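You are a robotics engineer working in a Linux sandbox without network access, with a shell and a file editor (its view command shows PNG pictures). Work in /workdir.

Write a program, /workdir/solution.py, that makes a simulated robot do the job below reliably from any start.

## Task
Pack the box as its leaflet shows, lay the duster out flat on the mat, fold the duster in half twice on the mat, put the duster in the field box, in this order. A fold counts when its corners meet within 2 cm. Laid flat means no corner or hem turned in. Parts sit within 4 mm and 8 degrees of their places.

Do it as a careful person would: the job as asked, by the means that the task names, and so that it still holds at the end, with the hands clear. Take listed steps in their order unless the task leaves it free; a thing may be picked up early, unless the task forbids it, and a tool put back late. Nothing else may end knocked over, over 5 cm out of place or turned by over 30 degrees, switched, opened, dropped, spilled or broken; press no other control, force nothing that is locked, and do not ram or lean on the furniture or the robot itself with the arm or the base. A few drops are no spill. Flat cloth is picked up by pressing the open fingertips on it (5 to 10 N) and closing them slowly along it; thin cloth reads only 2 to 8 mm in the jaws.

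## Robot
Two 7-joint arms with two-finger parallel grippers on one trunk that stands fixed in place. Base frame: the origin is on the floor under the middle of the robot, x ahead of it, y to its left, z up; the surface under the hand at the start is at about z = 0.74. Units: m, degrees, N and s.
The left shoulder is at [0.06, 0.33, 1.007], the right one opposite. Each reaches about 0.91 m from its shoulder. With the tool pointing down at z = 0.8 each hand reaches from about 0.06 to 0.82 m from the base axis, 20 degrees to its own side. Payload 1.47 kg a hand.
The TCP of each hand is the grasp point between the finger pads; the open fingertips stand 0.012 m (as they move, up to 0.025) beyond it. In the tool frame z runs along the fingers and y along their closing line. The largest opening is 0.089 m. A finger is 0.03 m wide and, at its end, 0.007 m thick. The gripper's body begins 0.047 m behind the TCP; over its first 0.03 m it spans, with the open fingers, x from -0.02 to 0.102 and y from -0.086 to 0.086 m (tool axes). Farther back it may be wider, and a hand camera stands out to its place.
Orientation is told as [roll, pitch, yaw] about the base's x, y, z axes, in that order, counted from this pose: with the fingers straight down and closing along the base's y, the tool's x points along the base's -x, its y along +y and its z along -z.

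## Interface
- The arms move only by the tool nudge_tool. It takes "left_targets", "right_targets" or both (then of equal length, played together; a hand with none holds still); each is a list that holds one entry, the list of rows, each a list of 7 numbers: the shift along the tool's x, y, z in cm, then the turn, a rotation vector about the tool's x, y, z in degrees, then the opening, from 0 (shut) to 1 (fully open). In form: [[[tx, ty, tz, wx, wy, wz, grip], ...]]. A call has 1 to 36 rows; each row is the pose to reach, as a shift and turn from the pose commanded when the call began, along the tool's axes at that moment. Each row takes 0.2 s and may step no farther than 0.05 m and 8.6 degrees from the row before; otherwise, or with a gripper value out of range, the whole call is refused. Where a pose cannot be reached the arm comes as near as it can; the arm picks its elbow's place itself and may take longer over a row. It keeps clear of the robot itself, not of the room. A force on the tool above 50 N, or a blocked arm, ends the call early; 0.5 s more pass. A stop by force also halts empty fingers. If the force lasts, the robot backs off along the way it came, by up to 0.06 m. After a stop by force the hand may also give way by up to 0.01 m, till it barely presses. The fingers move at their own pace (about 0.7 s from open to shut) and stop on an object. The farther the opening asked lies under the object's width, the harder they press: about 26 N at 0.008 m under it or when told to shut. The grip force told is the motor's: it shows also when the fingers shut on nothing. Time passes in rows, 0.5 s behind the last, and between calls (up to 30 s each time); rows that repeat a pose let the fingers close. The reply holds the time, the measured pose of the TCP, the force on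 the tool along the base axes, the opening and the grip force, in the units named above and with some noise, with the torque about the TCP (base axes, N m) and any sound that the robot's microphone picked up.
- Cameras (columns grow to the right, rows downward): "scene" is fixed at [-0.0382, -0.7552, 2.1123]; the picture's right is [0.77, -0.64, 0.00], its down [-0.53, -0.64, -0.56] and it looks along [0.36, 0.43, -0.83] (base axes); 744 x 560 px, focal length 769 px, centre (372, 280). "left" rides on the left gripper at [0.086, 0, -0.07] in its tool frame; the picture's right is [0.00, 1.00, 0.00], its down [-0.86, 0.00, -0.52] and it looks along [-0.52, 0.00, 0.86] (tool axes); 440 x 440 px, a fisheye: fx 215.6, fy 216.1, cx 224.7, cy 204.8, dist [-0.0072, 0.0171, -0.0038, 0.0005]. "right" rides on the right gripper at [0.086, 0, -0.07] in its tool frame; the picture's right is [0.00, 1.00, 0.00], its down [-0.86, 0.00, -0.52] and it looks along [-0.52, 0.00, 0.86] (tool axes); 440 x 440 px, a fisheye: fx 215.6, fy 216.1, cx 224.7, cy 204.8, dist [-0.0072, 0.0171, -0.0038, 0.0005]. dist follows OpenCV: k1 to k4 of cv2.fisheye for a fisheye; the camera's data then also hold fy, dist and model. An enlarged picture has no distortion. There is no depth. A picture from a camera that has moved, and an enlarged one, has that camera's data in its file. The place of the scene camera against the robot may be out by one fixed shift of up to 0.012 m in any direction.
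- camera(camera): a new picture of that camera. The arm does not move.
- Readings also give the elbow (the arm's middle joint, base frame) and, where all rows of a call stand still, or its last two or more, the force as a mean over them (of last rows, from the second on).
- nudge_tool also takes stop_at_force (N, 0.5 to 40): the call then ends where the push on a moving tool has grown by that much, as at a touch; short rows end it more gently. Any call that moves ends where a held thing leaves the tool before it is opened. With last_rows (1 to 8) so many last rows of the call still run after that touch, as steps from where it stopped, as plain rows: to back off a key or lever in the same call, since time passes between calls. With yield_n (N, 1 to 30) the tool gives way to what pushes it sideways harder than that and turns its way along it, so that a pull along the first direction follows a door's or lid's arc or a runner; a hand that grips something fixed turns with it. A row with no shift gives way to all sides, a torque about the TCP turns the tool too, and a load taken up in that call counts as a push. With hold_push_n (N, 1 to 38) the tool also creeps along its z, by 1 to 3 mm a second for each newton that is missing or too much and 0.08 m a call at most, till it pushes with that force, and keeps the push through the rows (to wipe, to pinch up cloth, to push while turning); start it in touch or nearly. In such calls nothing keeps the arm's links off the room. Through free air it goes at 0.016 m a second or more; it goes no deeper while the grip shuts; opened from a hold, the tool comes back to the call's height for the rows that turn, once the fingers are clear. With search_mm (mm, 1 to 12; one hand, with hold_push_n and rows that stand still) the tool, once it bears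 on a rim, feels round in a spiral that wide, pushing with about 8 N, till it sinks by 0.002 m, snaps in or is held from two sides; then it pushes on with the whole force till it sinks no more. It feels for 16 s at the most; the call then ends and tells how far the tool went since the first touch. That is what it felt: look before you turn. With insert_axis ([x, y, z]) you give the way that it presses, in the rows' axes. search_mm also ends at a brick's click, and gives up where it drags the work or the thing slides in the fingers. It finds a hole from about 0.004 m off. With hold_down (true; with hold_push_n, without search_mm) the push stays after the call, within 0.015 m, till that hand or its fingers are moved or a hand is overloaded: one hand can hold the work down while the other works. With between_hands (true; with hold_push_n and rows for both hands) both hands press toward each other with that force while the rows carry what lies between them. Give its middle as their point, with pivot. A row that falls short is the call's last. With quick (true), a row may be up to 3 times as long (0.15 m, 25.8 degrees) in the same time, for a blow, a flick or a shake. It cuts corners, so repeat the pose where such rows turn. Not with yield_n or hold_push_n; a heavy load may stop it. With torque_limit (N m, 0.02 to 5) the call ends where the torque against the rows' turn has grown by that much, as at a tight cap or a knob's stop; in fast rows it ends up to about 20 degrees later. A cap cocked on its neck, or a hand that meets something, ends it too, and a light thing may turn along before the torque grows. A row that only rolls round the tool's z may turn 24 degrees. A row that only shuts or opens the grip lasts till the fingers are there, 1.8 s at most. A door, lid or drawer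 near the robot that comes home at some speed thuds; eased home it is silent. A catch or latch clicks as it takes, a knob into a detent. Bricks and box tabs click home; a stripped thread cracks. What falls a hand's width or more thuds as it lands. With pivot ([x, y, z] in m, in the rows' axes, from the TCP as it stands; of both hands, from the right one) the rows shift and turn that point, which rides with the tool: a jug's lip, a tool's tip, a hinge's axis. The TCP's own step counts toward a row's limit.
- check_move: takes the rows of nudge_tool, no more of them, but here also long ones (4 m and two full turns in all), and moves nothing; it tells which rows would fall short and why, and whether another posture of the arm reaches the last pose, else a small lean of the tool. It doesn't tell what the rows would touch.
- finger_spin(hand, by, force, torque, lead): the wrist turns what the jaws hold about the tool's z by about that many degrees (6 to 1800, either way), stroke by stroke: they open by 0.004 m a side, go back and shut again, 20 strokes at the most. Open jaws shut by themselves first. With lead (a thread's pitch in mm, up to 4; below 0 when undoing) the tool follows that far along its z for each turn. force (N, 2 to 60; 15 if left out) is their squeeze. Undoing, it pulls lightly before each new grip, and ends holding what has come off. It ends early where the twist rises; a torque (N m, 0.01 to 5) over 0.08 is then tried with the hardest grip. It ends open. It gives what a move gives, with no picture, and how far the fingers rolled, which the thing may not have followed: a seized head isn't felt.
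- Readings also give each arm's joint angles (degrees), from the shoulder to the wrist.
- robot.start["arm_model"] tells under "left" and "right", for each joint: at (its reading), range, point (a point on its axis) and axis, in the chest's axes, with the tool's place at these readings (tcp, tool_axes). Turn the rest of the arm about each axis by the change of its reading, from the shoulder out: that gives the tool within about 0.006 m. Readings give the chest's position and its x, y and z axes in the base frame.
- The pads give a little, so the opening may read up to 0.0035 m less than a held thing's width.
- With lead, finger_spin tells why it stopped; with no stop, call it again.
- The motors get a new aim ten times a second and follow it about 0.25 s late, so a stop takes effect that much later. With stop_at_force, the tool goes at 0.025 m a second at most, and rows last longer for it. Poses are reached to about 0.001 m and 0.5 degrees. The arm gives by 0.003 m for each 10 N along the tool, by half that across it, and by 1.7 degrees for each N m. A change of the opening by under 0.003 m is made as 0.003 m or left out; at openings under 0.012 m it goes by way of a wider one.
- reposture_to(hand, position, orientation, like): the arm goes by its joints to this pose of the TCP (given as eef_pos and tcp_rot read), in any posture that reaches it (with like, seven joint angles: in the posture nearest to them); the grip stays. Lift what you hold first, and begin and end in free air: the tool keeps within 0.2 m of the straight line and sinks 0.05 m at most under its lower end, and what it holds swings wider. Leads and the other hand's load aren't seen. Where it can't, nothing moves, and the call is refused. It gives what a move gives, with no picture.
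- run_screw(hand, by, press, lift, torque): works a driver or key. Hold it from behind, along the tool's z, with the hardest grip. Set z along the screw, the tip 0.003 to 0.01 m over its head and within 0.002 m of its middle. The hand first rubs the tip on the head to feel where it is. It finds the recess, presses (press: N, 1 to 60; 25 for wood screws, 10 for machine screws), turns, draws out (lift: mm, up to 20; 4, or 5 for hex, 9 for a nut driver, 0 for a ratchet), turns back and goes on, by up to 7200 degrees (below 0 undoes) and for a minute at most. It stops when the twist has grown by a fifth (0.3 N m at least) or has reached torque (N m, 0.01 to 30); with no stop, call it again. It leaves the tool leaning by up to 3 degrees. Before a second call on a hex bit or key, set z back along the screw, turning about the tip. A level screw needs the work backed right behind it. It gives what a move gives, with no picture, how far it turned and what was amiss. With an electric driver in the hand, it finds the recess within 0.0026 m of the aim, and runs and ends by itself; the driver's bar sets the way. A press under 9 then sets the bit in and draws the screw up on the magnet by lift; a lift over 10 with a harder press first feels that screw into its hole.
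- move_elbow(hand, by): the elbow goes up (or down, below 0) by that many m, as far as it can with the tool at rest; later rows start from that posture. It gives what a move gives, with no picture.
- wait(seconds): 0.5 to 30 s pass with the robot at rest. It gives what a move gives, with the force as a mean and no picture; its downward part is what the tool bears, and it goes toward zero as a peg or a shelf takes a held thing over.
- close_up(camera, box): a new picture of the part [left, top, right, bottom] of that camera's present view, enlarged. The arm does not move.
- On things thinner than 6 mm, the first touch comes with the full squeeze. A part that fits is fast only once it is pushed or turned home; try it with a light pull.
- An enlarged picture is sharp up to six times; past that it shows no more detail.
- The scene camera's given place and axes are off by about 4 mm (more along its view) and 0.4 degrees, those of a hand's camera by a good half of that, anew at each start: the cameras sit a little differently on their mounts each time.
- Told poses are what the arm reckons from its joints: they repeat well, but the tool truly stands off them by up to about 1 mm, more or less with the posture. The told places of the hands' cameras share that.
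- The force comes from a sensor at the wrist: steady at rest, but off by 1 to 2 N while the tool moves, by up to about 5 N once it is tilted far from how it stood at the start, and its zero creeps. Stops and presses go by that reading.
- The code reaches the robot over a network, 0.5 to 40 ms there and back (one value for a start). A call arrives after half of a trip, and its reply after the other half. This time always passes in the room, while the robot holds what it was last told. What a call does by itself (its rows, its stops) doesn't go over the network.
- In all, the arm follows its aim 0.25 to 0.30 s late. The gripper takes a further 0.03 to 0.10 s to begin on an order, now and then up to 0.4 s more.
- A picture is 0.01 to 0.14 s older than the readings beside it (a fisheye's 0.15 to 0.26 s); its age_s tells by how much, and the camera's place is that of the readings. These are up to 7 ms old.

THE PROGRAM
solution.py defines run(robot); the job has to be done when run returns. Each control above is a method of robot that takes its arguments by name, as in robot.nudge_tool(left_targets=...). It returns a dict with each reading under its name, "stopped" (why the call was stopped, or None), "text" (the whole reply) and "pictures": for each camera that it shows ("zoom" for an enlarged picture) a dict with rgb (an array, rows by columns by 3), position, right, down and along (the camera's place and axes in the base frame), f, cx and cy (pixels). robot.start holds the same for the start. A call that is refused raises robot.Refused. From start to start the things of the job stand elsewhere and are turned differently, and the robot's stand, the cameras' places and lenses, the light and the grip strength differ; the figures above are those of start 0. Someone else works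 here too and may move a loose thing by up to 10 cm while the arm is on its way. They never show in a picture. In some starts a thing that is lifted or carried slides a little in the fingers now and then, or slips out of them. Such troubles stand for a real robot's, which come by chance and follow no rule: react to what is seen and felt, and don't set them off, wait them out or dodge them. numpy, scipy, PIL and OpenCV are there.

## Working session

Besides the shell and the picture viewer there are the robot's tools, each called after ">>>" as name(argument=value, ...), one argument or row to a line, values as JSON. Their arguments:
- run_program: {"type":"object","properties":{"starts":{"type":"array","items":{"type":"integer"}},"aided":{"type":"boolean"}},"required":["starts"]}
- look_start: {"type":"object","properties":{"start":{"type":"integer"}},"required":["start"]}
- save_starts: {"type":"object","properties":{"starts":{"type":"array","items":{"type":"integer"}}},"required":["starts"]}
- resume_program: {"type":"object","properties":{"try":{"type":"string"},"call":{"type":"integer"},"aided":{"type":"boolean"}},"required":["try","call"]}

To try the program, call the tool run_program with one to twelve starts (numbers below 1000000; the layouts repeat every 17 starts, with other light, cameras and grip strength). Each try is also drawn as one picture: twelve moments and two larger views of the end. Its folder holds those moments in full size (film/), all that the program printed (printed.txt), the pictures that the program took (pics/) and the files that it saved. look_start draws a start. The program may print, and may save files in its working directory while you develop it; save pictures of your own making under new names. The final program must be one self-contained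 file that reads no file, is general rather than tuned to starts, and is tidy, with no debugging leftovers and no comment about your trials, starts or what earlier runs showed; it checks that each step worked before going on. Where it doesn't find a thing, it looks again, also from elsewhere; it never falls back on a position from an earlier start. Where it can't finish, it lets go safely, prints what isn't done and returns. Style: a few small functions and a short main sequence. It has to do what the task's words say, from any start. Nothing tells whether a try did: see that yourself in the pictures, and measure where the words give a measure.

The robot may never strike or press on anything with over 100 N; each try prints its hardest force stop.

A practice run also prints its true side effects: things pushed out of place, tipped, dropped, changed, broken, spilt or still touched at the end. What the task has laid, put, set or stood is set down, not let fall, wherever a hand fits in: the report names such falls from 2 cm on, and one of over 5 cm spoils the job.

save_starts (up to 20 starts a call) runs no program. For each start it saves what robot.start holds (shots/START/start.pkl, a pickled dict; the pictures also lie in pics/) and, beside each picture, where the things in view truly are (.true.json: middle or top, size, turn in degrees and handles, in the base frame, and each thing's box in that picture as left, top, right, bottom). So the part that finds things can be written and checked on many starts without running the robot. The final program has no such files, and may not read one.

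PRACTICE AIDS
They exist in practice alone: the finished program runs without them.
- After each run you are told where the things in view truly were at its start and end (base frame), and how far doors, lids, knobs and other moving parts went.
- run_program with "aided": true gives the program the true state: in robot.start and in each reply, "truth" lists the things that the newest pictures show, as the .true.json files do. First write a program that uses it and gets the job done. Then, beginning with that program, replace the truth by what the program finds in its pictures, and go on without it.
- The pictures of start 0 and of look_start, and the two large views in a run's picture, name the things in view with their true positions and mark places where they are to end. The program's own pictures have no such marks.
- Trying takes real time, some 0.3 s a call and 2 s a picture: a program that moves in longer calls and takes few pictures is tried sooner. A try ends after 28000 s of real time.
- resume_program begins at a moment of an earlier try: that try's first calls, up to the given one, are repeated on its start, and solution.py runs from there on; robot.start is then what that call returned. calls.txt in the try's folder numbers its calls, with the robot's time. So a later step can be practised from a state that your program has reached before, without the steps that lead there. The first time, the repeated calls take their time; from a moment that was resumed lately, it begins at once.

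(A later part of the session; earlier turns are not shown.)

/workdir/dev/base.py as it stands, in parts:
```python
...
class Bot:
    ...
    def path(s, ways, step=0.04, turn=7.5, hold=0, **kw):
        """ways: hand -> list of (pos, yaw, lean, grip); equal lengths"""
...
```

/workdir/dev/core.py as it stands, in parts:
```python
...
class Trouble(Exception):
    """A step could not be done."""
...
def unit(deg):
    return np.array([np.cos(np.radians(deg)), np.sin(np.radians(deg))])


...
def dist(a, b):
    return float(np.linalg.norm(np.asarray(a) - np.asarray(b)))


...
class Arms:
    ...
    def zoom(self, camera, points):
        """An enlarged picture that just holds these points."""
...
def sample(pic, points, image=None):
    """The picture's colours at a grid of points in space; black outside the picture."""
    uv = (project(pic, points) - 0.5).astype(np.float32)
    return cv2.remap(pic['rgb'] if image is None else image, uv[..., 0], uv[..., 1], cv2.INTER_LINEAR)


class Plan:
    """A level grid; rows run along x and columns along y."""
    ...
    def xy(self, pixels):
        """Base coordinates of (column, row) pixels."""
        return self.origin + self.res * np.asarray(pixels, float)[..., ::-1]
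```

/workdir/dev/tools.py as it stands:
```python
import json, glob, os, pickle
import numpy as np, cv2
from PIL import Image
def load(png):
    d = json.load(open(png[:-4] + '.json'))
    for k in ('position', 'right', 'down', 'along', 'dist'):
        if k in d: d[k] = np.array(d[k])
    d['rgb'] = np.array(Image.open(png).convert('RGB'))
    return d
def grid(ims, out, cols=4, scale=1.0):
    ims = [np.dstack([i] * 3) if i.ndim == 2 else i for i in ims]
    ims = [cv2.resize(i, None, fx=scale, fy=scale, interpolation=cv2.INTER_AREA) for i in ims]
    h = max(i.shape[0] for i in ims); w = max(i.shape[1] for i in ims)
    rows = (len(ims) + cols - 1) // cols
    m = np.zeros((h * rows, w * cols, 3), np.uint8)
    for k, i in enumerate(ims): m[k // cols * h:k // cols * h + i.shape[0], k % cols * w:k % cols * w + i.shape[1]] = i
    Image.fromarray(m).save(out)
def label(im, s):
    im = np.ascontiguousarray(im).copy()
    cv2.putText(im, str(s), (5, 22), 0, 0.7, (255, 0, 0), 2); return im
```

View /workdir/tmp/a.png

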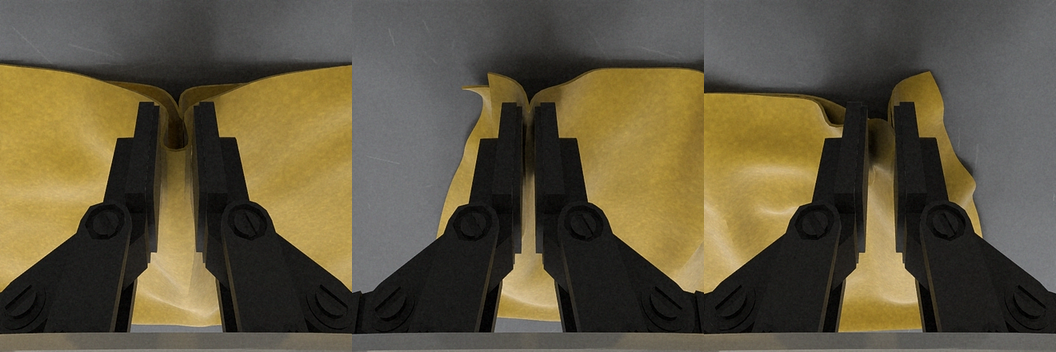

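```bash
cd /workdir; cat > dev/see.py <<'E'


# ---------------------------------------------------------------- seeing the duster

DUSTER = np.array([0.402, 0.302])


def yellowness(rgb):
    r, g, b = cv2.split(cv2.GaussianBlur(rgb.astype(np.float32), (0, 0), 0.8))
    return np.where(g > 0.6 * r, (np.minimum(r, g) - b) / (r + g + b + 15), 0).astype(np.float32)


def largest(mask):
    labels, n = ndimage.label(mask)
    return ndimage.binary_fill_holes(labels == 1 + np.argmax(np.bincount(labels.ravel())[1:])) if n else mask


class Rect:
    """A level rectangle: its middle, the bearing of its first side, and its two side lengths."""

    def __init__(self, x, y, angle, length, width):
        self.centre, self.angle, self.size = np.array([x, y]), angle, np.array([length, width])
        self.axes = np.array([unit(angle), unit(angle + 90)])

    def at(self, a, b):
        """The point at these shares (-1 to 1) of the half sides."""
        return self.centre + (np.array([a, b]) * self.size / 2) @ self.axes

    def outside(self, points):
        """How far the points lie outside the rim; negative inside."""
        return (abs((points - self.centre) @ self.axes.T) - self.size / 2).max(-1)

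    def corners(self):
        return np.array([self.at(a, b) for a, b in ((1, 1), (-1, 1), (-1, -1), (1, -1))])


class Outline:
    """The outline of the yellow cloth in a picture, laid on a level plan."""

    def __init__(self, pic, plan, allowed=True):
        self.image = sample(pic, plan.points)
        self.plan = plan
        rough = largest(ndimage.binary_opening((sample(pic, plan.points, yellowness(pic['rgb'])) > 0.13) & allowed, iterations=2))
        if rough.sum() * plan.res ** 2 < 0.003:
            raise Trouble('the duster is not in sight')
        tint = self.image.astype(np.float32) @ np.float32([0.5, 0.5, -1])
        core = ndimage.binary_erosion(rough, iterations=7)
        level = cv2.GaussianBlur(tint * core, (0, 0), 10) / (cv2.GaussianBlur(np.float32(core), (0, 0), 10) + 1e-6)
        self.mask = largest(core | rough & (tint > 0.5 * level))
        self.area = self.mask.sum() * plan.res ** 2
        self.centre = plan.xy(np.argwhere(self.mask).mean(0)[::-1])
        raw = max(cv2.findContours(self.mask.astype(np.uint8), cv2.RETR_EXTERNAL, cv2.CHAIN_APPROX_NONE)[0], key=len)
        raw = ndimage.gaussian_filter1d(plan.xy(raw[:, 0]), 1.5, axis=0, mode='wrap')
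        arc = np.r_[0, np.cumsum(np.linalg.norm(np.diff(raw, axis=0), axis=1))]
        self.rim = np.stack([np.interp(np.arange(0, arc[-1], 0.001), arc, raw[:, i]) for i in (0, 1)], 1)
        if cv2.contourArea(np.float32(self.rim), oriented=True) < 0:
            self.rim = self.rim[::-1]

    def nearest(self, p):
        return self.rim[np.argmin(np.linalg.norm(self.rim - p, axis=1))]

    def tips(self, span=30, widest=135):
        """Convex bends of the outline as (point, inward bearing, angle), sharpest first."""
        ahead, behind = (np.roll(self.rim, -k, 0) - self.rim for k in (span, -span))
        first = np.degrees(np.arctan2(ahead[:, 1], ahead[:, 0]))
        angle = (np.degrees(np.arctan2(behind[:, 1], behind[:, 0])) - first) % 360
        peaks = np.flatnonzero((angle == ndimage.minimum_filter1d(angle, span + 1, mode='wrap')) & (angle < widest))
        return [(self.rim[i], first[i] + angle[i] / 2, angle[i]) for i in sorted(peaks, key=lambda i: angle[i])]

    def fit(self, size, free=False):
        """The rectangle of this size (if free: of about this size) that the most of the outline follows."""
        rim, trials = self.rim[::4], []
        for angle in range(0, 180, 2):
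            axes = np.array([unit(angle), unit(angle + 90)])
            lo, hi = np.percentile(rim @ axes.T, [4, 96], axis=0) + [size / 2, -size / 2]
            trials += [[*(np.array([a, b]) @ axes), angle, *size] for a in (lo[0], hi[0]) for b in (lo[1], hi[1])]
        start = min(trials, key=lambda t: abs(np.clip(Rect(*t).outside(rim), -0.015, 0.04)).mean())
        n = 5 if free else 3
        best = optimize.least_squares(lambda v: Rect(*v, *start[n:]).outside(rim), start[:n], loss='cauchy',
                                      f_scale=0.003, x_scale=[1, 1, 200, 1, 1][:n]).x
        return Rect(*best, *start[n:])

    def corner_gaps(self, rect):
        return np.array([dist(c, self.nearest(c)) for c in rect.corners()])
E
cat > tmp/t1.py <<'E'
import sys; sys.path.insert(0,'/workdir/dev')
from tools import *
import re
exec(open('/workdir/dev/core.py').read()); exec(open('/workdir/dev/see.py').read())
np.set_printoptions(precision=4,suppress=True,linewidth=200)
plan=Plan([0.5,0.04],(0.33,0.32))
for s in (1,3,4,6,7,15):
    fs=sorted(glob.glob(f'/workdir/runs/007_start{s}/pics/*zoom.png'))
    tr=[eval(re.search(r'TRUTH (\[\[.*\]\])',l).group(1)) for l in open(f'/workdir/runs/007_start{s}/log.txt') if 'TRUTH' in l]
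    for k in (-2,-1):
        o=Outline(load(fs[k]),plan); r=o.fit(DUSTER); f=o.fit(DUSTER,True); T=np.array(tr[k])
        print(s,k,round(o.area,4),'free',f.size,round(f.angle,1),'c err',(f.centre-T[:,:2].mean(0))*1000,'gaps',(o.corner_gaps(r)*1000).round(),'true',np.array([min(dist(c,t[:2]) for t in T)*1000 for c in r.corners()]).round(),'dev',(np.array([r.outside(o.rim).min(),r.outside(o.rim).max()])*1000).round())
E
python3 tmp/t1.py
```

```text
1 -2 0.1186 free [0.4099 0.2811] 89.6 c err [7.9064 1.1797] gaps [ 3.  3. 12. 26.] true [ 5.  8. 16. 58.] dev [-32.  10.]
1 -1 0.1297 free [0.4153 0.3121] 90.2 c err [ 4.0585 -2.197 ] gaps [8. 6. 8. 4.] true [10. 10. 13.  4.] dev [-7. 16.]
3 -2 0.0771 free [0.3548 0.2604] 93.4 c err [-15.402  -28.1611] gaps [164.  33.  18.  49.] true [171.  41.  37.  43.] dev [-144.    7.]
3 -1 0.1177 free [0.4116 0.2885] 90.5 c err [-0.3083 -1.1509] gaps [27. 11. 30.  3.] true [44. 26. 58. 11.] dev [-27.  16.]
4 -2 0.1296 free [0.4109 0.3143] 89.7 c err [ 2.2847 -2.1747] gaps [ 1.  6. 11.  1.] true [ 7. 13. 11.  2.] dev [-9. 13.]
4 -1 0.1315 free [0.4152 0.316 ] 88.3 c err [-2.7457  1.0067] gaps [2. 8. 6. 4.] true [11.  9.  6.  4.] dev [-5. 17.]
6 -2 0.1235 free [0.404  0.3107] 88.7 c err [-11.0325   5.152 ] gaps [38.  4.  7.  6.] true [55.  7. 15.  6.] dev [-31.   9.]
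6 -1 0.1265 free [0.4126 0.3114] 94.2 c err [-9.1625  6.8657] gaps [39.  3.  9.  0.] true [46. 10.  7.  6.] dev [-28.  11.]
7 -2 0.1231 free [0.4047 0.3058] 91.2 c err [ 7.9025 -1.914 ] gaps [ 5.  3. 16. 12.] true [ 3.  6. 20. 21.] dev [-15.   8.]
7 -1 0.1275 free [0.4107 0.3103] 90.6 c err [ 4.0981 -5.9684] gaps [ 8.  5. 14.  4.] true [ 5.  6. 26.  2.] dev [-10.  11.]
15 -2 0.1206 free [0.4111 0.2922] 86.5 c err [-10.435    1.0522] gaps [45.  2.  2.  5.] true [65.  8.  8. 23.] dev [-34.  15.]
15 -1 0.0476 free [0.3622 0.1468] 165.3 c err [-43.2397  38.54  ] gaps [ 12.  13. 173. 211.] true [ 34.  13. 204. 277.] dev [-151.   18.]
```

```bash
cd /workdir; ls dev; cat dev/core.py dev/debug.py dev/guard.py
```

```text
base.py
cloth1.py
cloth_lib.py
core.py
debug.py
e1.py
e2.py
e3.py
e4.py
fake.py
guard.py
lg.sh
mont.py
see.py
sheet.py
tools.py
import numpy as np
import cv2
from scipy import ndimage, optimize
from scipy.spatial.transform import Rotation as Rot

TABLE = 0.74
HANDS = ('left', 'right')
SIDE = {'left': 1, 'right': -1}
OTHER = {'left': 'right', 'right': 'left'}
SHOULDER = {'left': np.array([0.06, 0.33, 1.007]), 'right': np.array([0.06, -0.33, 1.007])}
FULL_OPEN = 0.0887
TOOL_DOWN = np.diag([-1.0, 1.0, -1.0])


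class Trouble(Exception):
    """A step could not be done."""


def note(*words):
    pass


def unit(deg):
    return np.array([np.cos(np.radians(deg)), np.sin(np.radians(deg))])


def bearing(v):
    return float(np.degrees(np.arctan2(v[1], v[0])))


def wrap(deg, period=360):
    return (deg + period / 2) % period - period / 2


def dist(a, b):
    return float(np.linalg.norm(np.asarray(a) - np.asarray(b)))


def orient(yaw, lean=(0, 0)):
    """Tool axes for a yaw and a lean (degrees, the level direction in which the fingers point)."""
    tilt = Rot.from_rotvec([lean[1], -lean[0], 0], degrees=True)
    return (tilt * Rot.from_euler('z', yaw, degrees=True)).as_matrix() @ TOOL_DOWN


def azimuth(hand, p):
    return bearing(np.asarray(p[:2]) - SHOULDER[hand][:2])


def wrist_span(hand, p, lean=(0, 0)):
    """Distance from the shoulder to the wrist; the arm is straight at 0.649 m."""
    z = orient(0, lean)[:, 2]
    w = np.asarray(p) - 0.247 * z - SHOULDER[hand]
    return np.hypot(w @ z, np.linalg.norm(w - (w @ z) * z) - 0.076)


def lean_to_reach(hand, p, span=0.62):
    out = unit(azimuth(hand, p))
    return out * next((a for a in range(0, 80, 2) if wrist_span(hand, p, out * a) < span), 80)


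def pose(p, yaw, lean=(0, 0), grip=0.0):
    return np.array([*p, yaw, *lean, grip], float)


class Arms:
    """Moves the hands through poses [x, y, z, yaw, lean x, lean y, grip]; yaw counts whole turns of the wrist."""

    def __init__(self, robot):
        self.robot = robot
        self.state = robot.start
        self.grip = {h: min(1.0, self.width(h) / FULL_OPEN) for h in HANDS}

    def pos(self, hand):
        return np.array(self.state[hand + '_eef_pos'], float)

    def axes(self, hand):
        return Rot.from_euler('xyz', self.state[hand + '_tcp_rot'], degrees=True).as_matrix() @ TOOL_DOWN

    def force(self, hand):
        return np.array(self.state[hand + '_force'], float)

    def width(self, hand):
        return self.state[hand + '_gripper_width']

    def now(self, hand):
        axes = self.axes(hand)
        z = axes[:, 2]
        lean = unit(bearing(z)) * np.degrees(np.arccos(np.clip(-z[2], -1, 1)))
        yaw = -bearing((orient(0, lean).T @ axes)[:, 0])
        guess = azimuth(hand, self.pos(hand)) + 180 + SIDE[hand] * self.state[hand + '_joint angles'][6]
        return pose(self.pos(hand), guess + wrap(yaw - guess), lean, self.grip[hand])

    def but(self, hand, p=None, yaw=None, lean=None, grip=None):
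        """The present pose with some of its parts changed."""
        q = self.now(hand)
        for part, value in ((slice(0, 3), p), (3, yaw), (slice(4, 6), lean), (6, grip)):
            if value is not None:
                q[part] = value
        return q

    def send(self, rows, **options):
        for hand, poses in rows.items():
            p, axes = self.pos(hand), self.axes(hand)
            options[hand + '_targets'] = [[
                np.r_[axes.T @ (q[:3] - p) * 100,
                      Rot.from_matrix(axes.T @ orient(q[3], q[4:6])).as_rotvec(degrees=True),
                      np.clip(q[6], 0, 1)].tolist() for q in poses]]
            self.grip[hand] = poses[-1][6]
        self.state = self.robot.nudge_tool(**options)
        note('sent', self.state, len(poses))

    def move(self, ways, step=0.045, turn=8.0, **options):
        """Plays lists of waypoints, one list a hand, together. Tells whether all hands arrived."""
        if options.get('quick'):
            step, turn = 2 * step, 2.5 * turn
        rows = {h: [self.now(h)] for h in ways}
        for k in range(max(len(w) for w in ways.values())):
            legs = {h: (rows[h][-1], w[min(k, len(w) - 1)]) for h, w in ways.items()}
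            n = max(max(dist(a[:3], b[:3]) / step, np.linalg.norm(a[3:6] - b[3:6]) / turn * 1.05, 1) for a, b in legs.values())
            n = int(np.ceil(n))
            for h, (a, b) in legs.items():
                rows[h] += [a + (b - a) * i / n for i in range(1, n + 1)]
        rows = {h: r[1:] for h, r in rows.items()}
        while True:
            n = min(next((i for i, q in enumerate(r[:36]) if np.linalg.norm(q[3:6] - self.now(h)[3:6]) > 165), 36)
                    for h, r in rows.items())
            part = {h: r[:n] for h, r in rows.items()}
            rows = {h: r[n:] for h, r in rows.items()}
            self.send(part, **options)
            if self.state['stopped'] or any(dist(self.pos(h), r[-1][:3]) > 0.012 for h, r in part.items()):
                note('short', {h: (self.now(h), r[-1]) for h, r in part.items()})
                return False
            if not any(rows.values()):
                return True

    def picture(self, camera):
        reply = self.robot.camera(camera=camera)
        note('picture', reply)
        return reply['pictures'][camera]

    def zoom(self, camera, points):
        """An enlarged picture that just holds these points."""
        cam = lens(self, camera)
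        uv = project(cam, np.asarray(points, float))
        size = np.array(cam['rgb'].shape[1::-1])
        lo, hi = np.clip(uv.min(0), 0, size - 20), np.clip(uv.max(0), 20, size)
        reply = self.robot.close_up(camera=camera, box=[int(v) for v in (*lo, *np.maximum(hi, lo + 19))])
        note('picture', reply)
        return reply['pictures']['zoom']


def lens(arms, camera):
    """The camera's data at the present pose, good enough to aim an enlargement."""
    cam = dict(arms.robot.start['pictures'][camera])
    if camera != 'scene':
        axes = arms.axes(camera)
        cam.update(position=arms.pos(camera) + axes @ [0.086, 0, -0.07], right=axes[:, 1],
                   down=axes @ [-0.855, 0, -0.518], along=axes @ [-0.518, 0, 0.855])
    return cam


def project(pic, points):
    d = np.asarray(points, float) - pic['position']
    x, y, z = d @ pic['right'], d @ pic['down'], d @ pic['along']
    if pic.get('model') == 'fisheye':
        r = np.hypot(x, y) + 1e-12
        t = np.arctan2(r, z)
        scale = t * np.polyval([*pic['dist'][::-1], 1], t * t) / r
    else:
        scale = 1 / np.maximum(z, 1e-3)
    return np.stack([pic['cx'] + pic['f'] * scale * x, pic['cy'] + pic.get('fy', pic['f']) * scale * y], -1)


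def sample(pic, points, image=None):
    """The picture's colours at a grid of points in space; black outside the picture."""
    uv = (project(pic, points) - 0.5).astype(np.float32)
    return cv2.remap(pic['rgb'] if image is None else image, uv[..., 0], uv[..., 1], cv2.INTER_LINEAR)


class Plan:
    """A level grid; rows run along x and columns along y."""

    def __init__(self, centre, half, z=TABLE, res=0.001):
        self.res, self.origin = res, np.asarray(centre[:2]) - half
        n = np.round(2 * np.broadcast_to(half, 2) / res).astype(int)
        x, y = np.meshgrid(*(self.origin[i] + res * np.arange(n[i]) for i in (0, 1)), indexing='ij')
        self.points = np.dstack([x, y, np.full_like(x, z)])

    def xy(self, pixels):
        """Base coordinates of (column, row) pixels."""
        return self.origin + self.res * np.asarray(pixels, float)[..., ::-1]
import time as _time
np.set_printoptions(precision=3, suppress=True, linewidth=250)
_T0 = _time.time()
_LOG = open('log.txt', 'w')
def _things(r):
    t = r.get('truth')
    return [] if t is None else t['things'] if isinstance(t, dict) else t
def _find(r, name):
    return [t for t in _things(r) if t['name'] == name]
_n = [0]
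def note(*w):
    if w[0] == 'sent':
        r = w[1]
        extra = [l[:150] for l in r['text'].split('\n') if not l.startswith(('time_s', 'left_', 'right_', 'chest', 'left joints allow', 'right joints allow'))]
        s = f"  [{_time.time()-_T0:.0f}s sim {r['time_s']}] {w[2]} rows " + ' | '.join(f"{h[0]} {r[h+'_eef_pos']} {r[h+'_tcp_rot']} F {r[h+'_force']} w {r[h+'_gripper_width']} gf {r[h+'_grip_force']}" for h in HANDS) + (f'\n  NOTE {extra}' if extra else '')
    elif w[0] == 'picture':
        d = _find(w[1], 'duster')
        s = "  picture" + (f" TRUTH {d[0]['own_corners']} open {d[0]['lies_open']} top {d[0]['top_z']}" if d else '')
    else:
        s = ' '.join(str(v) for v in w)
    _LOG.write(s + '\n'); _LOG.flush()
def show(name, im):
    _n[0] += 1
    cv2.imwrite(f'dbg{_n[0]:02d}_{name}.png', im[..., ::-1] if im.ndim == 3 else im)
def resumed(robot):
    if 'left' not in (robot.start.get('pictures') or {}):
        pics = {c: robot.camera(camera=c)['pictures'][c] for c in HANDS}
        robot.start['pictures'] = pics
def jaws(arms, h, name, r=0.045):
    A = arms.axes(h); p = arms.pos(h)
    pts = [p + A @ [0, b * r, 0.015 + c * r] for b in (-1, 1) for c in (-1, 1)]
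    cam = lens(arms, h); uv = project(cam, np.array([p + A @ [0, 0, 0.015]]))[0]; k = int(r / 0.12 * 216)
    reply = arms.robot.close_up(camera=h, box=[int(np.clip(v, 0, 440)) for v in (uv[0] - k, uv[1] - k, uv[0] + k, uv[1] + k)])
    note('picture', reply)
    show(name + h[0], reply['pictures']['zoom']['rgb'])
def spot(arms, h, p, name, r=0.05):
    pic = arms.zoom(h, [[p[0] + a * r, p[1] + b * r, TABLE] for a in (-1, 1) for b in (-1, 1)])
    show(name + h[0], pic['rgb'])


_run = run
def run(robot):
    try:
        _run(robot)
    except Exception:
        import traceback
        note(traceback.format_exc())
        print('EXC', traceback.format_exc().strip().split('\n')[-1][:100])
```

```bash
cd /workdir; cat dev/see.py; cat dev/cloth1.py
```

```text
# ---------------------------------------------------------------- seeing the duster

DUSTER = np.array([0.402, 0.302])


def yellowness(rgb):
    r, g, b = cv2.split(cv2.GaussianBlur(rgb.astype(np.float32), (0, 0), 0.8))
    return np.where(g > 0.6 * r, (np.minimum(r, g) - b) / (r + g + b + 15), 0).astype(np.float32)


def largest(mask):
    labels, n = ndimage.label(mask)
    return ndimage.binary_fill_holes(labels == 1 + np.argmax(np.bincount(labels.ravel())[1:])) if n else mask


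class Rect:
    """A level rectangle: its middle, the bearing of its first side, and its two side lengths."""

    def __init__(self, x, y, angle, length, width):
        self.centre, self.angle, self.size = np.array([x, y]), angle, np.array([length, width])
        self.axes = np.array([unit(angle), unit(angle + 90)])

    def at(self, a, b):
        """The point at these shares (-1 to 1) of the half sides."""
        return self.centre + (np.array([a, b]) * self.size / 2) @ self.axes

    def outside(self, points):
        """How far the points lie outside the rim; negative inside."""
        return (abs((points - self.centre) @ self.axes.T) - self.size / 2).max(-1)

    def corners(self):
        return np.array([self.at(a, b) for a, b in ((1, 1), (-1, 1), (-1, -1), (1, -1))])


class Outline:
    """The outline of the yellow cloth in a picture, laid on a level plan."""

    def __init__(self, pic, plan, allowed=True):
        self.image = sample(pic, plan.points)
        self.plan = plan
        rough = largest(ndimage.binary_opening((sample(pic, plan.points, yellowness(pic['rgb'])) > 0.13) & allowed, iterations=2))
        if rough.sum() * plan.res ** 2 < 0.003:
            raise Trouble('the duster is not in sight')
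        tint = self.image.astype(np.float32) @ np.float32([0.5, 0.5, -1])
        core = ndimage.binary_erosion(rough, iterations=7)
        level = cv2.GaussianBlur(tint * core, (0, 0), 10) / (cv2.GaussianBlur(np.float32(core), (0, 0), 10) + 1e-6)
        self.mask = largest(core | rough & (tint > 0.5 * level))
        self.area = self.mask.sum() * plan.res ** 2
        self.centre = plan.xy(np.argwhere(self.mask).mean(0)[::-1])
        raw = max(cv2.findContours(self.mask.astype(np.uint8), cv2.RETR_EXTERNAL, cv2.CHAIN_APPROX_NONE)[0], key=len)
        raw = ndimage.gaussian_filter1d(plan.xy(raw[:, 0]), 1.5, axis=0, mode='wrap')
        arc = np.r_[0, np.cumsum(np.linalg.norm(np.diff(raw, axis=0), axis=1))]
        self.rim = np.stack([np.interp(np.arange(0, arc[-1], 0.001), arc, raw[:, i]) for i in (0, 1)], 1)
        if cv2.contourArea(np.float32(self.rim), oriented=True) < 0:
            self.rim = self.rim[::-1]

    def nearest(self, p):
        return self.rim[np.argmin(np.linalg.norm(self.rim - p, axis=1))]

    def tips(self, span=30, widest=135):
        """Convex bends of the outline as (point, inward bearing, angle), sharpest first."""
        ahead, behind = (np.roll(self.rim, -k, 0) - self.rim for k in (span, -span))
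        first = np.degrees(np.arctan2(ahead[:, 1], ahead[:, 0]))
        angle = (np.degrees(np.arctan2(behind[:, 1], behind[:, 0])) - first) % 360
        peaks = np.flatnonzero((angle == ndimage.minimum_filter1d(angle, span + 1, mode='wrap')) & (angle < widest))
        return [(self.rim[i], first[i] + angle[i] / 2, angle[i]) for i in sorted(peaks, key=lambda i: angle[i])]

    def fit(self, size, free=False):
        """The rectangle of this size (if free: of about this size) that the most of the outline follows."""
        rim, trials = self.rim[::4], []
        for angle in range(0, 180, 2):
            axes = np.array([unit(angle), unit(angle + 90)])
            lo, hi = np.percentile(rim @ axes.T, [4, 96], axis=0) + [size / 2, -size / 2]
            trials += [[*(np.array([a, b]) @ axes), angle, *size] for a in (lo[0], hi[0]) for b in (lo[1], hi[1])]
        start = min(trials, key=lambda t: abs(np.clip(Rect(*t).outside(rim), -0.015, 0.04)).mean())
        n = 5 if free else 3
        best = optimize.least_squares(lambda v: Rect(*v, *start[n:]).outside(rim), start[:n], loss='cauchy',
                                      f_scale=0.003, x_scale=[1, 1, 200, 1, 1][:n]).x
        return Rect(*best, *start[n:])

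    def corner_gaps(self, rect):
        return np.array([dist(c, self.nearest(c)) for c in rect.corners()])
LONG, SHORT = 0.40, 0.30
MAT = np.array([0.53, 0.60])
TIP = 0.024            # the fingertips' reach beyond the TCP when nearly shut
PINCH = 0.5            # opening for a pinch


def yellowness(rgb):
    r, g, b = cv2.split(cv2.GaussianBlur(rgb.astype(np.float32), (0, 0), 0.8))
    return np.where(g > 0.6 * r, (np.minimum(r, g) - b) / (r + g + b + 15), 0).astype(np.float32)


def largest(mask):
    labels, n = ndimage.label(mask)
    if n == 0:
        return mask
    return ndimage.binary_fill_holes(labels == 1 + np.argmax(np.bincount(labels.ravel())[1:]))


def box_points(centre, half, z):
    return [[centre[0] + a * half[0], centre[1] + b * half[1], z] for a in (-1, 0, 1) for b in (-1, 0, 1)]


class Outline:
    """The duster's outline on the table, evenly sampled, counterclockwise."""

    def __init__(self, pic, plan, allowed):
        self.image = sample(pic, plan.points)
        self.plan = plan
        self.mask = largest(ndimage.binary_opening((sample(pic, plan.points, yellowness(pic['rgb'])) > 0.11) & allowed, iterations=1))
        self.area = self.mask.sum() * plan.res ** 2
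        if self.area < 0.003:
            raise Trouble('the duster is not in sight')
        raw = plan.xy(max(cv2.findContours(self.mask.astype(np.uint8), cv2.RETR_EXTERNAL, cv2.CHAIN_APPROX_NONE)[0], key=len)[:, 0])
        raw = ndimage.gaussian_filter1d(raw, 1.5, axis=0, mode='wrap')
        arc = np.r_[0, np.cumsum(np.linalg.norm(np.diff(raw, axis=0), axis=1))]
        self.rim = np.stack([np.interp(np.arange(0, arc[-1], 0.001), arc, raw[:, i]) for i in (0, 1)], 1)
        if np.sum(self.rim[:, 0] * np.roll(self.rim[:, 1], -1) - self.rim[:, 1] * np.roll(self.rim[:, 0], -1)) < 0:
            self.rim = self.rim[::-1]
        self.centre = plan.xy(np.argwhere(self.mask).mean(0)[::-1])

    def tips(self, span=30, widest=135):
        """Convex bends of the outline as (point, inward bearing, angle), sharpest first."""
        ahead, behind = (np.roll(self.rim, -k, 0) - self.rim for k in (span, -span))
        first = np.degrees(np.arctan2(ahead[:, 1], ahead[:, 0]))
        angle = (np.degrees(np.arctan2(behind[:, 1], behind[:, 0])) - first) % 360
        peaks = np.flatnonzero((angle == ndimage.minimum_filter1d(angle, span + 1, mode='wrap')) & (angle < widest))
        return [(self.rim[i], first[i] + angle[i] / 2, angle[i]) for i in sorted(peaks, key=lambda i: angle[i])]


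def draw(o, marks=()):
    im = o.image.copy()
    px = lambda p: tuple(int(v) for v in ((np.asarray(p[:2]) - o.plan.origin) / o.plan.res)[::-1])
    for p, head, ang in o.tips():
        cv2.circle(im, px(p), 4, (0, 0, 255), 1)
    for p in marks:
        cv2.circle(im, px(p), 9, (255, 0, 0), 2)
    return im[::-1, ::-1]


class Duster:
    def __init__(self, arms, mat):
        self.arms, self.mat = arms, np.asarray(mat)
        self.plan = Plan(self.mat + [0.03, 0], (0.33, 0.36))
        x, y, _ = np.moveaxis(self.plan.points, 2, 0)
        self.allowed = (y > self.mat[1] - 0.312) & (y < self.mat[1] + 0.33)
        self.inner = {h: SIDE[h] for h in HANDS}

    def yaw(self, hand, heading, at):
        """The wrist's yaw with which the finger that stands on the cloth lies toward the heading."""
        middle = azimuth(hand, at) + 180
        return middle + wrap(heading - 90 * self.inner[hand] - middle)

    def parked(self, hand):
        return pose([0.42, self.mat[1] + 0.38 * SIDE[hand], 1.02], 180, grip=1)

    def viewpoint(self, hand, centre, height=1.12):
        p = np.array([centre[0] + 0.0, centre[1] + 0.08 * SIDE[hand], height])
        p[:2] = centre + np.array([0.0, 0.06 * SIDE[hand]])
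        return pose(p, 180 + 90 * SIDE[hand], lean_to_reach(hand, p, 0.63), 1)

    def look(self, hand, centre, half):
        return Outline(self.arms.zoom(hand, box_points(centre, half, TABLE)), self.plan, self.allowed)

    def pinch(self, spots, inset=0.035):
        """spots: hand -> (point on the outline, heading into the cloth)."""
        arms, low = self.arms, {}
        for h, (p, heading) in spots.items():
            at = np.r_[p + unit(heading) * (inset - PINCH * FULL_OPEN / 2), TABLE + TIP + 0.006]
            low[h] = pose(at, self.yaw(h, heading, at), grip=PINCH)
        up = np.array([0, 0, 1, 0, 0, 0, 0.0])
        note('pinch', low)
        arms.move({h: [q + 0.1 * up] for h, q in low.items()}, quick=True)
        arms.move({h: [q + 0.02 * up, q] for h, q in low.items()})
        arms.send({h: [q] * 2 for h, q in low.items()}, hold_push_n=6)
        rows = {}
        for h, (p, heading) in spots.items():
            q = arms.now(h)
            rows[h] = [np.r_[q[:2] + unit(heading) * PINCH * FULL_OPEN / 2 * t, q[2:6], PINCH * (1 - t)] for t in np.arange(1, 8) / 7]
            rows[h] += [rows[h][-1] + [0, 0, 0.0002, 0, 0, 0, 0]]
        arms.send(rows, hold_push_n=6)

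    def holds(self, hand):
        return self.arms.width(hand) > 0.0007

    def hang_length(self, holder):
        arms, viewer = self.arms, OTHER[holder]
        top = arms.pos(holder) + TIP * arms.axes(holder)[:, 2]
        pic = arms.picture(viewer)
        across = unit(bearing(top - pic['position']) + 90)
        u, z = np.meshgrid(np.arange(-0.13, 0.13, 0.002), np.arange(top[2], TABLE - 0.06, -0.002))
        points = np.dstack([top[0] + u * across[0], top[1] + u * across[1], z])
        mask = largest(sample(pic, points, yellowness(pic['rgb'])) > 0.13)
        show('hang', sample(pic, points))
        return top[2] - z[mask].min() if mask.any() else 0.0

    def trail(self, holder):
        """Hangs the duster from one hand and drags its lowest tip over the mat; returns the hang and that tip."""
        arms, viewer, s = self.arms, OTHER[holder], SIDE[holder]
        top = np.array([0.46, self.mat[1] - 0.06 * s, 1.29])
        yaw = self.yaw(holder, -90 * s, top)
        if abs(yaw - arms.now(holder)[3]) > 120 or abs(wrap(yaw)) < 45:
            self.inner[holder] *= -1
            yaw = self.yaw(holder, -90 * s, top)
        watch = pose([0.45, self.mat[1] - 0.36 * s, 1.04], 180 - 90 * s, (0, 28 * s), 1)
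        mid = (arms.pos(holder) + top) / 2
        arms.move({holder: [arms.but(holder, mid), pose(top, yaw, lean_to_reach(holder, top))], viewer: [watch]})
        length = self.hang_length(holder)
        note('hang', length)
        touch = TABLE + TIP + length
        a = np.array([0.46, top[1], min(top[2], touch + 0.03)])
        b = np.array([0.46, self.mat[1] + 0.25 * s, touch - 0.15])
        view = self.viewpoint(viewer, np.array([0.46, self.mat[1] - 0.12 * s]), 1.04)
        arms.move({holder: [pose(q, yaw, lean_to_reach(holder, q)) for q in (a, b)], viewer: [watch, view]}, step=0.035)
        o = self.look(viewer, [0.46, self.mat[1] + 0.02 * s], (0.17, 0.19))
        end = o.rim[np.argmax(np.linalg.norm(o.rim - b[:2], axis=1) * (s * (o.rim[:, 1] - b[1]) < 0))]
        near = [t for t in o.tips() if dist(t[0], end) < 0.02]
        p, heading = near[0][:2] if near else (end, bearing(b[:2] - end))
        show('trail', draw(o, [p]))
        return length, (p, heading)

    def stretch(self, x, z, guess, headings):
        """Lifts the duster between both hands and pulls it taut; returns the hands' distance."""
        arms = self.arms
        def poses(span):
            at = {h: [x, self.mid + SIDE[h] * span / 2, z] for h in HANDS}
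            return {h: [pose(at[h], self.yaw(h, headings[h], at[h]))] for h in HANDS}
        arms.move(poses(guess - 0.05), step=0.04)
        arms.move(poses(guess + 0.07), step=0.005, stop_at_force=2.5)
        span = dist(arms.pos('left'), arms.pos('right'))
        note('stretched', span, 'guess', guess)
        return span

    def lay(self, x, drop, slack=0.004):
        arms, ways = self.arms, {}
        for h in HANDS:
            q = arms.now(h)
            y = q[1] - SIDE[h] * slack
            way = np.sign(x - q[0])
            ways[h] = [arms.but(h, [q[0] + 0.02 * way, y, TABLE + TIP + drop]), arms.but(h, [x - 0.05 * way, y, TABLE + TIP + 0.025]), arms.but(h, [x, y, TABLE + TIP + 0.004])]
        arms.move(ways, step=0.03)

    def release(self, hands):
        arms = self.arms
        arms.move({h: [arms.but(h, arms.pos(h) + [0, 0, 0.001], grip=0.25), arms.but(h, arms.pos(h) + [0, 0, 0.003], grip=PINCH),
                       arms.but(h, arms.pos(h) + [0, 0, 0.005], grip=PINCH), arms.but(h, arms.pos(h) + [0, 0, 0.09], grip=PINCH)] for h in hands}, step=0.03)

    def survey(self, hand, park=True):
        ways = {hand: [self.viewpoint(hand, np.array([0.45, self.mid]))]}
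        if park:
            ways[OTHER[hand]] = [self.parked(OTHER[hand])]
        self.arms.move(ways, quick=True)
        return self.look(hand, [0.47, self.mid], (0.24, 0.26))


def run(robot):
    arms = Arms(robot)
    d = Duster(arms, _find(robot.start, 'mat')[0]['top'][:2])
    d.mid = max(0.04, d.mat[1] - 0.04)
    arms.move({'left': [d.viewpoint('left', np.array([0.55, d.mat[1]]))], 'right': [d.parked('right')]}, quick=True)
    o = d.look('left', [0.62, d.mat[1]], (0.2, 0.22))
    best = None
    for p, heading, angle in o.tips():
        for h in HANDS:
            at = np.r_[p + unit(heading) * 0.02, 0.87]
            if wrist_span(h, at) < 0.635 and p[0] < 0.71:
                score = dist(p, o.centre) - angle * 0.001 - 0.1 * wrist_span(h, at)
                if best is None or score > best[0]:
                    best = (score, h, p, heading)
    _, holder, p, heading = best
    show('heap', draw(o, [p]))
    for inner in (1, -1):
        d.inner[holder] = inner
        y = d.yaw(holder, heading, p)
        if abs(y - azimuth(holder, p) - 180) < 165 and (p[0] < 0.62 or abs(y - 180) > 80):
            break
    if holder == 'right':
        arms.move({'left': [d.parked('left')]}, quick=True)
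    d.pinch({holder: (p, heading)})
    for k in range(4):
        length, spot = d.trail(holder)
        picker = OTHER[holder]
        d.inner[picker] = SIDE[picker]
        d.pinch({picker: spot})
        if length > 0.43 and k > 0 or length > 0.47:
            break
        low = arms.but(holder, np.r_[arms.pos(holder)[:2], 0.85], lean=(0, 0))
        arms.move({holder: [low, low + [0, 0, 0, 0, 0, 0, 1], low + [0, 0, 0.02, 0, 0, 0, 1], low + [0, 0, 0.1, 0, 0, 0, 1]]})
        holder = picker
    span = d.stretch(0.62, 1.05, length - 0.035, {'left': -90, 'right': 90})
    d.lay(0.30, 0.24)
    d.release([holder])
    keeper, picker = picker, holder
    arms.move({picker: [d.viewpoint(picker, np.array([0.45, d.mid + 0.05 * SIDE[picker]]))]}, quick=True)
    o = d.look(picker, [0.45, d.mid], (0.22, 0.27))
    held = arms.pos(keeper)[:2]
    tips = [t for t in o.tips() if t[0][0] > held[0] + 0.1]
    p, heading, angle = min(tips, key=lambda t: abs(dist(t[0], held) - 0.37) + 0.0005 * abs(t[2] - 90))
    note('W tips', [(t[0], round(dist(t[0], held), 3), round(t[2])) for t in o.tips()])
    show('W', draw(o, [p]))
    d.inner[picker] = SIDE[picker]
    d.pinch({picker: (p, heading)})
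    span = d.stretch(0.29, 1.10, dist(p, held) - 0.025, {'left': -135, 'right': 135})
    d.lay(0.63, 0.29)
    d.release(HANDS)
    o = d.survey('left')
    note('area', o.area, [(t[0], round(t[2])) for t in o.tips()])
    spots = {h: max(o.tips(), key=lambda t: t[0] @ [-1, SIDE[h]])[:2] for h in HANDS}
    show('pass1', draw(o, [s[0] for s in spots.values()]))
    d.inner = dict(SIDE)
    d.pinch(spots)
    span = d.stretch(0.62, 1.10, dist(spots['left'][0], spots['right'][0]) - 0.045, {'left': -45, 'right': 45})
    d.lay(0.28, 0.29)
    d.release(HANDS)
    o = d.survey('left')
    note('area', o.area, [(t[0], round(t[2])) for t in o.tips()])
    show('pass2', draw(o))
```

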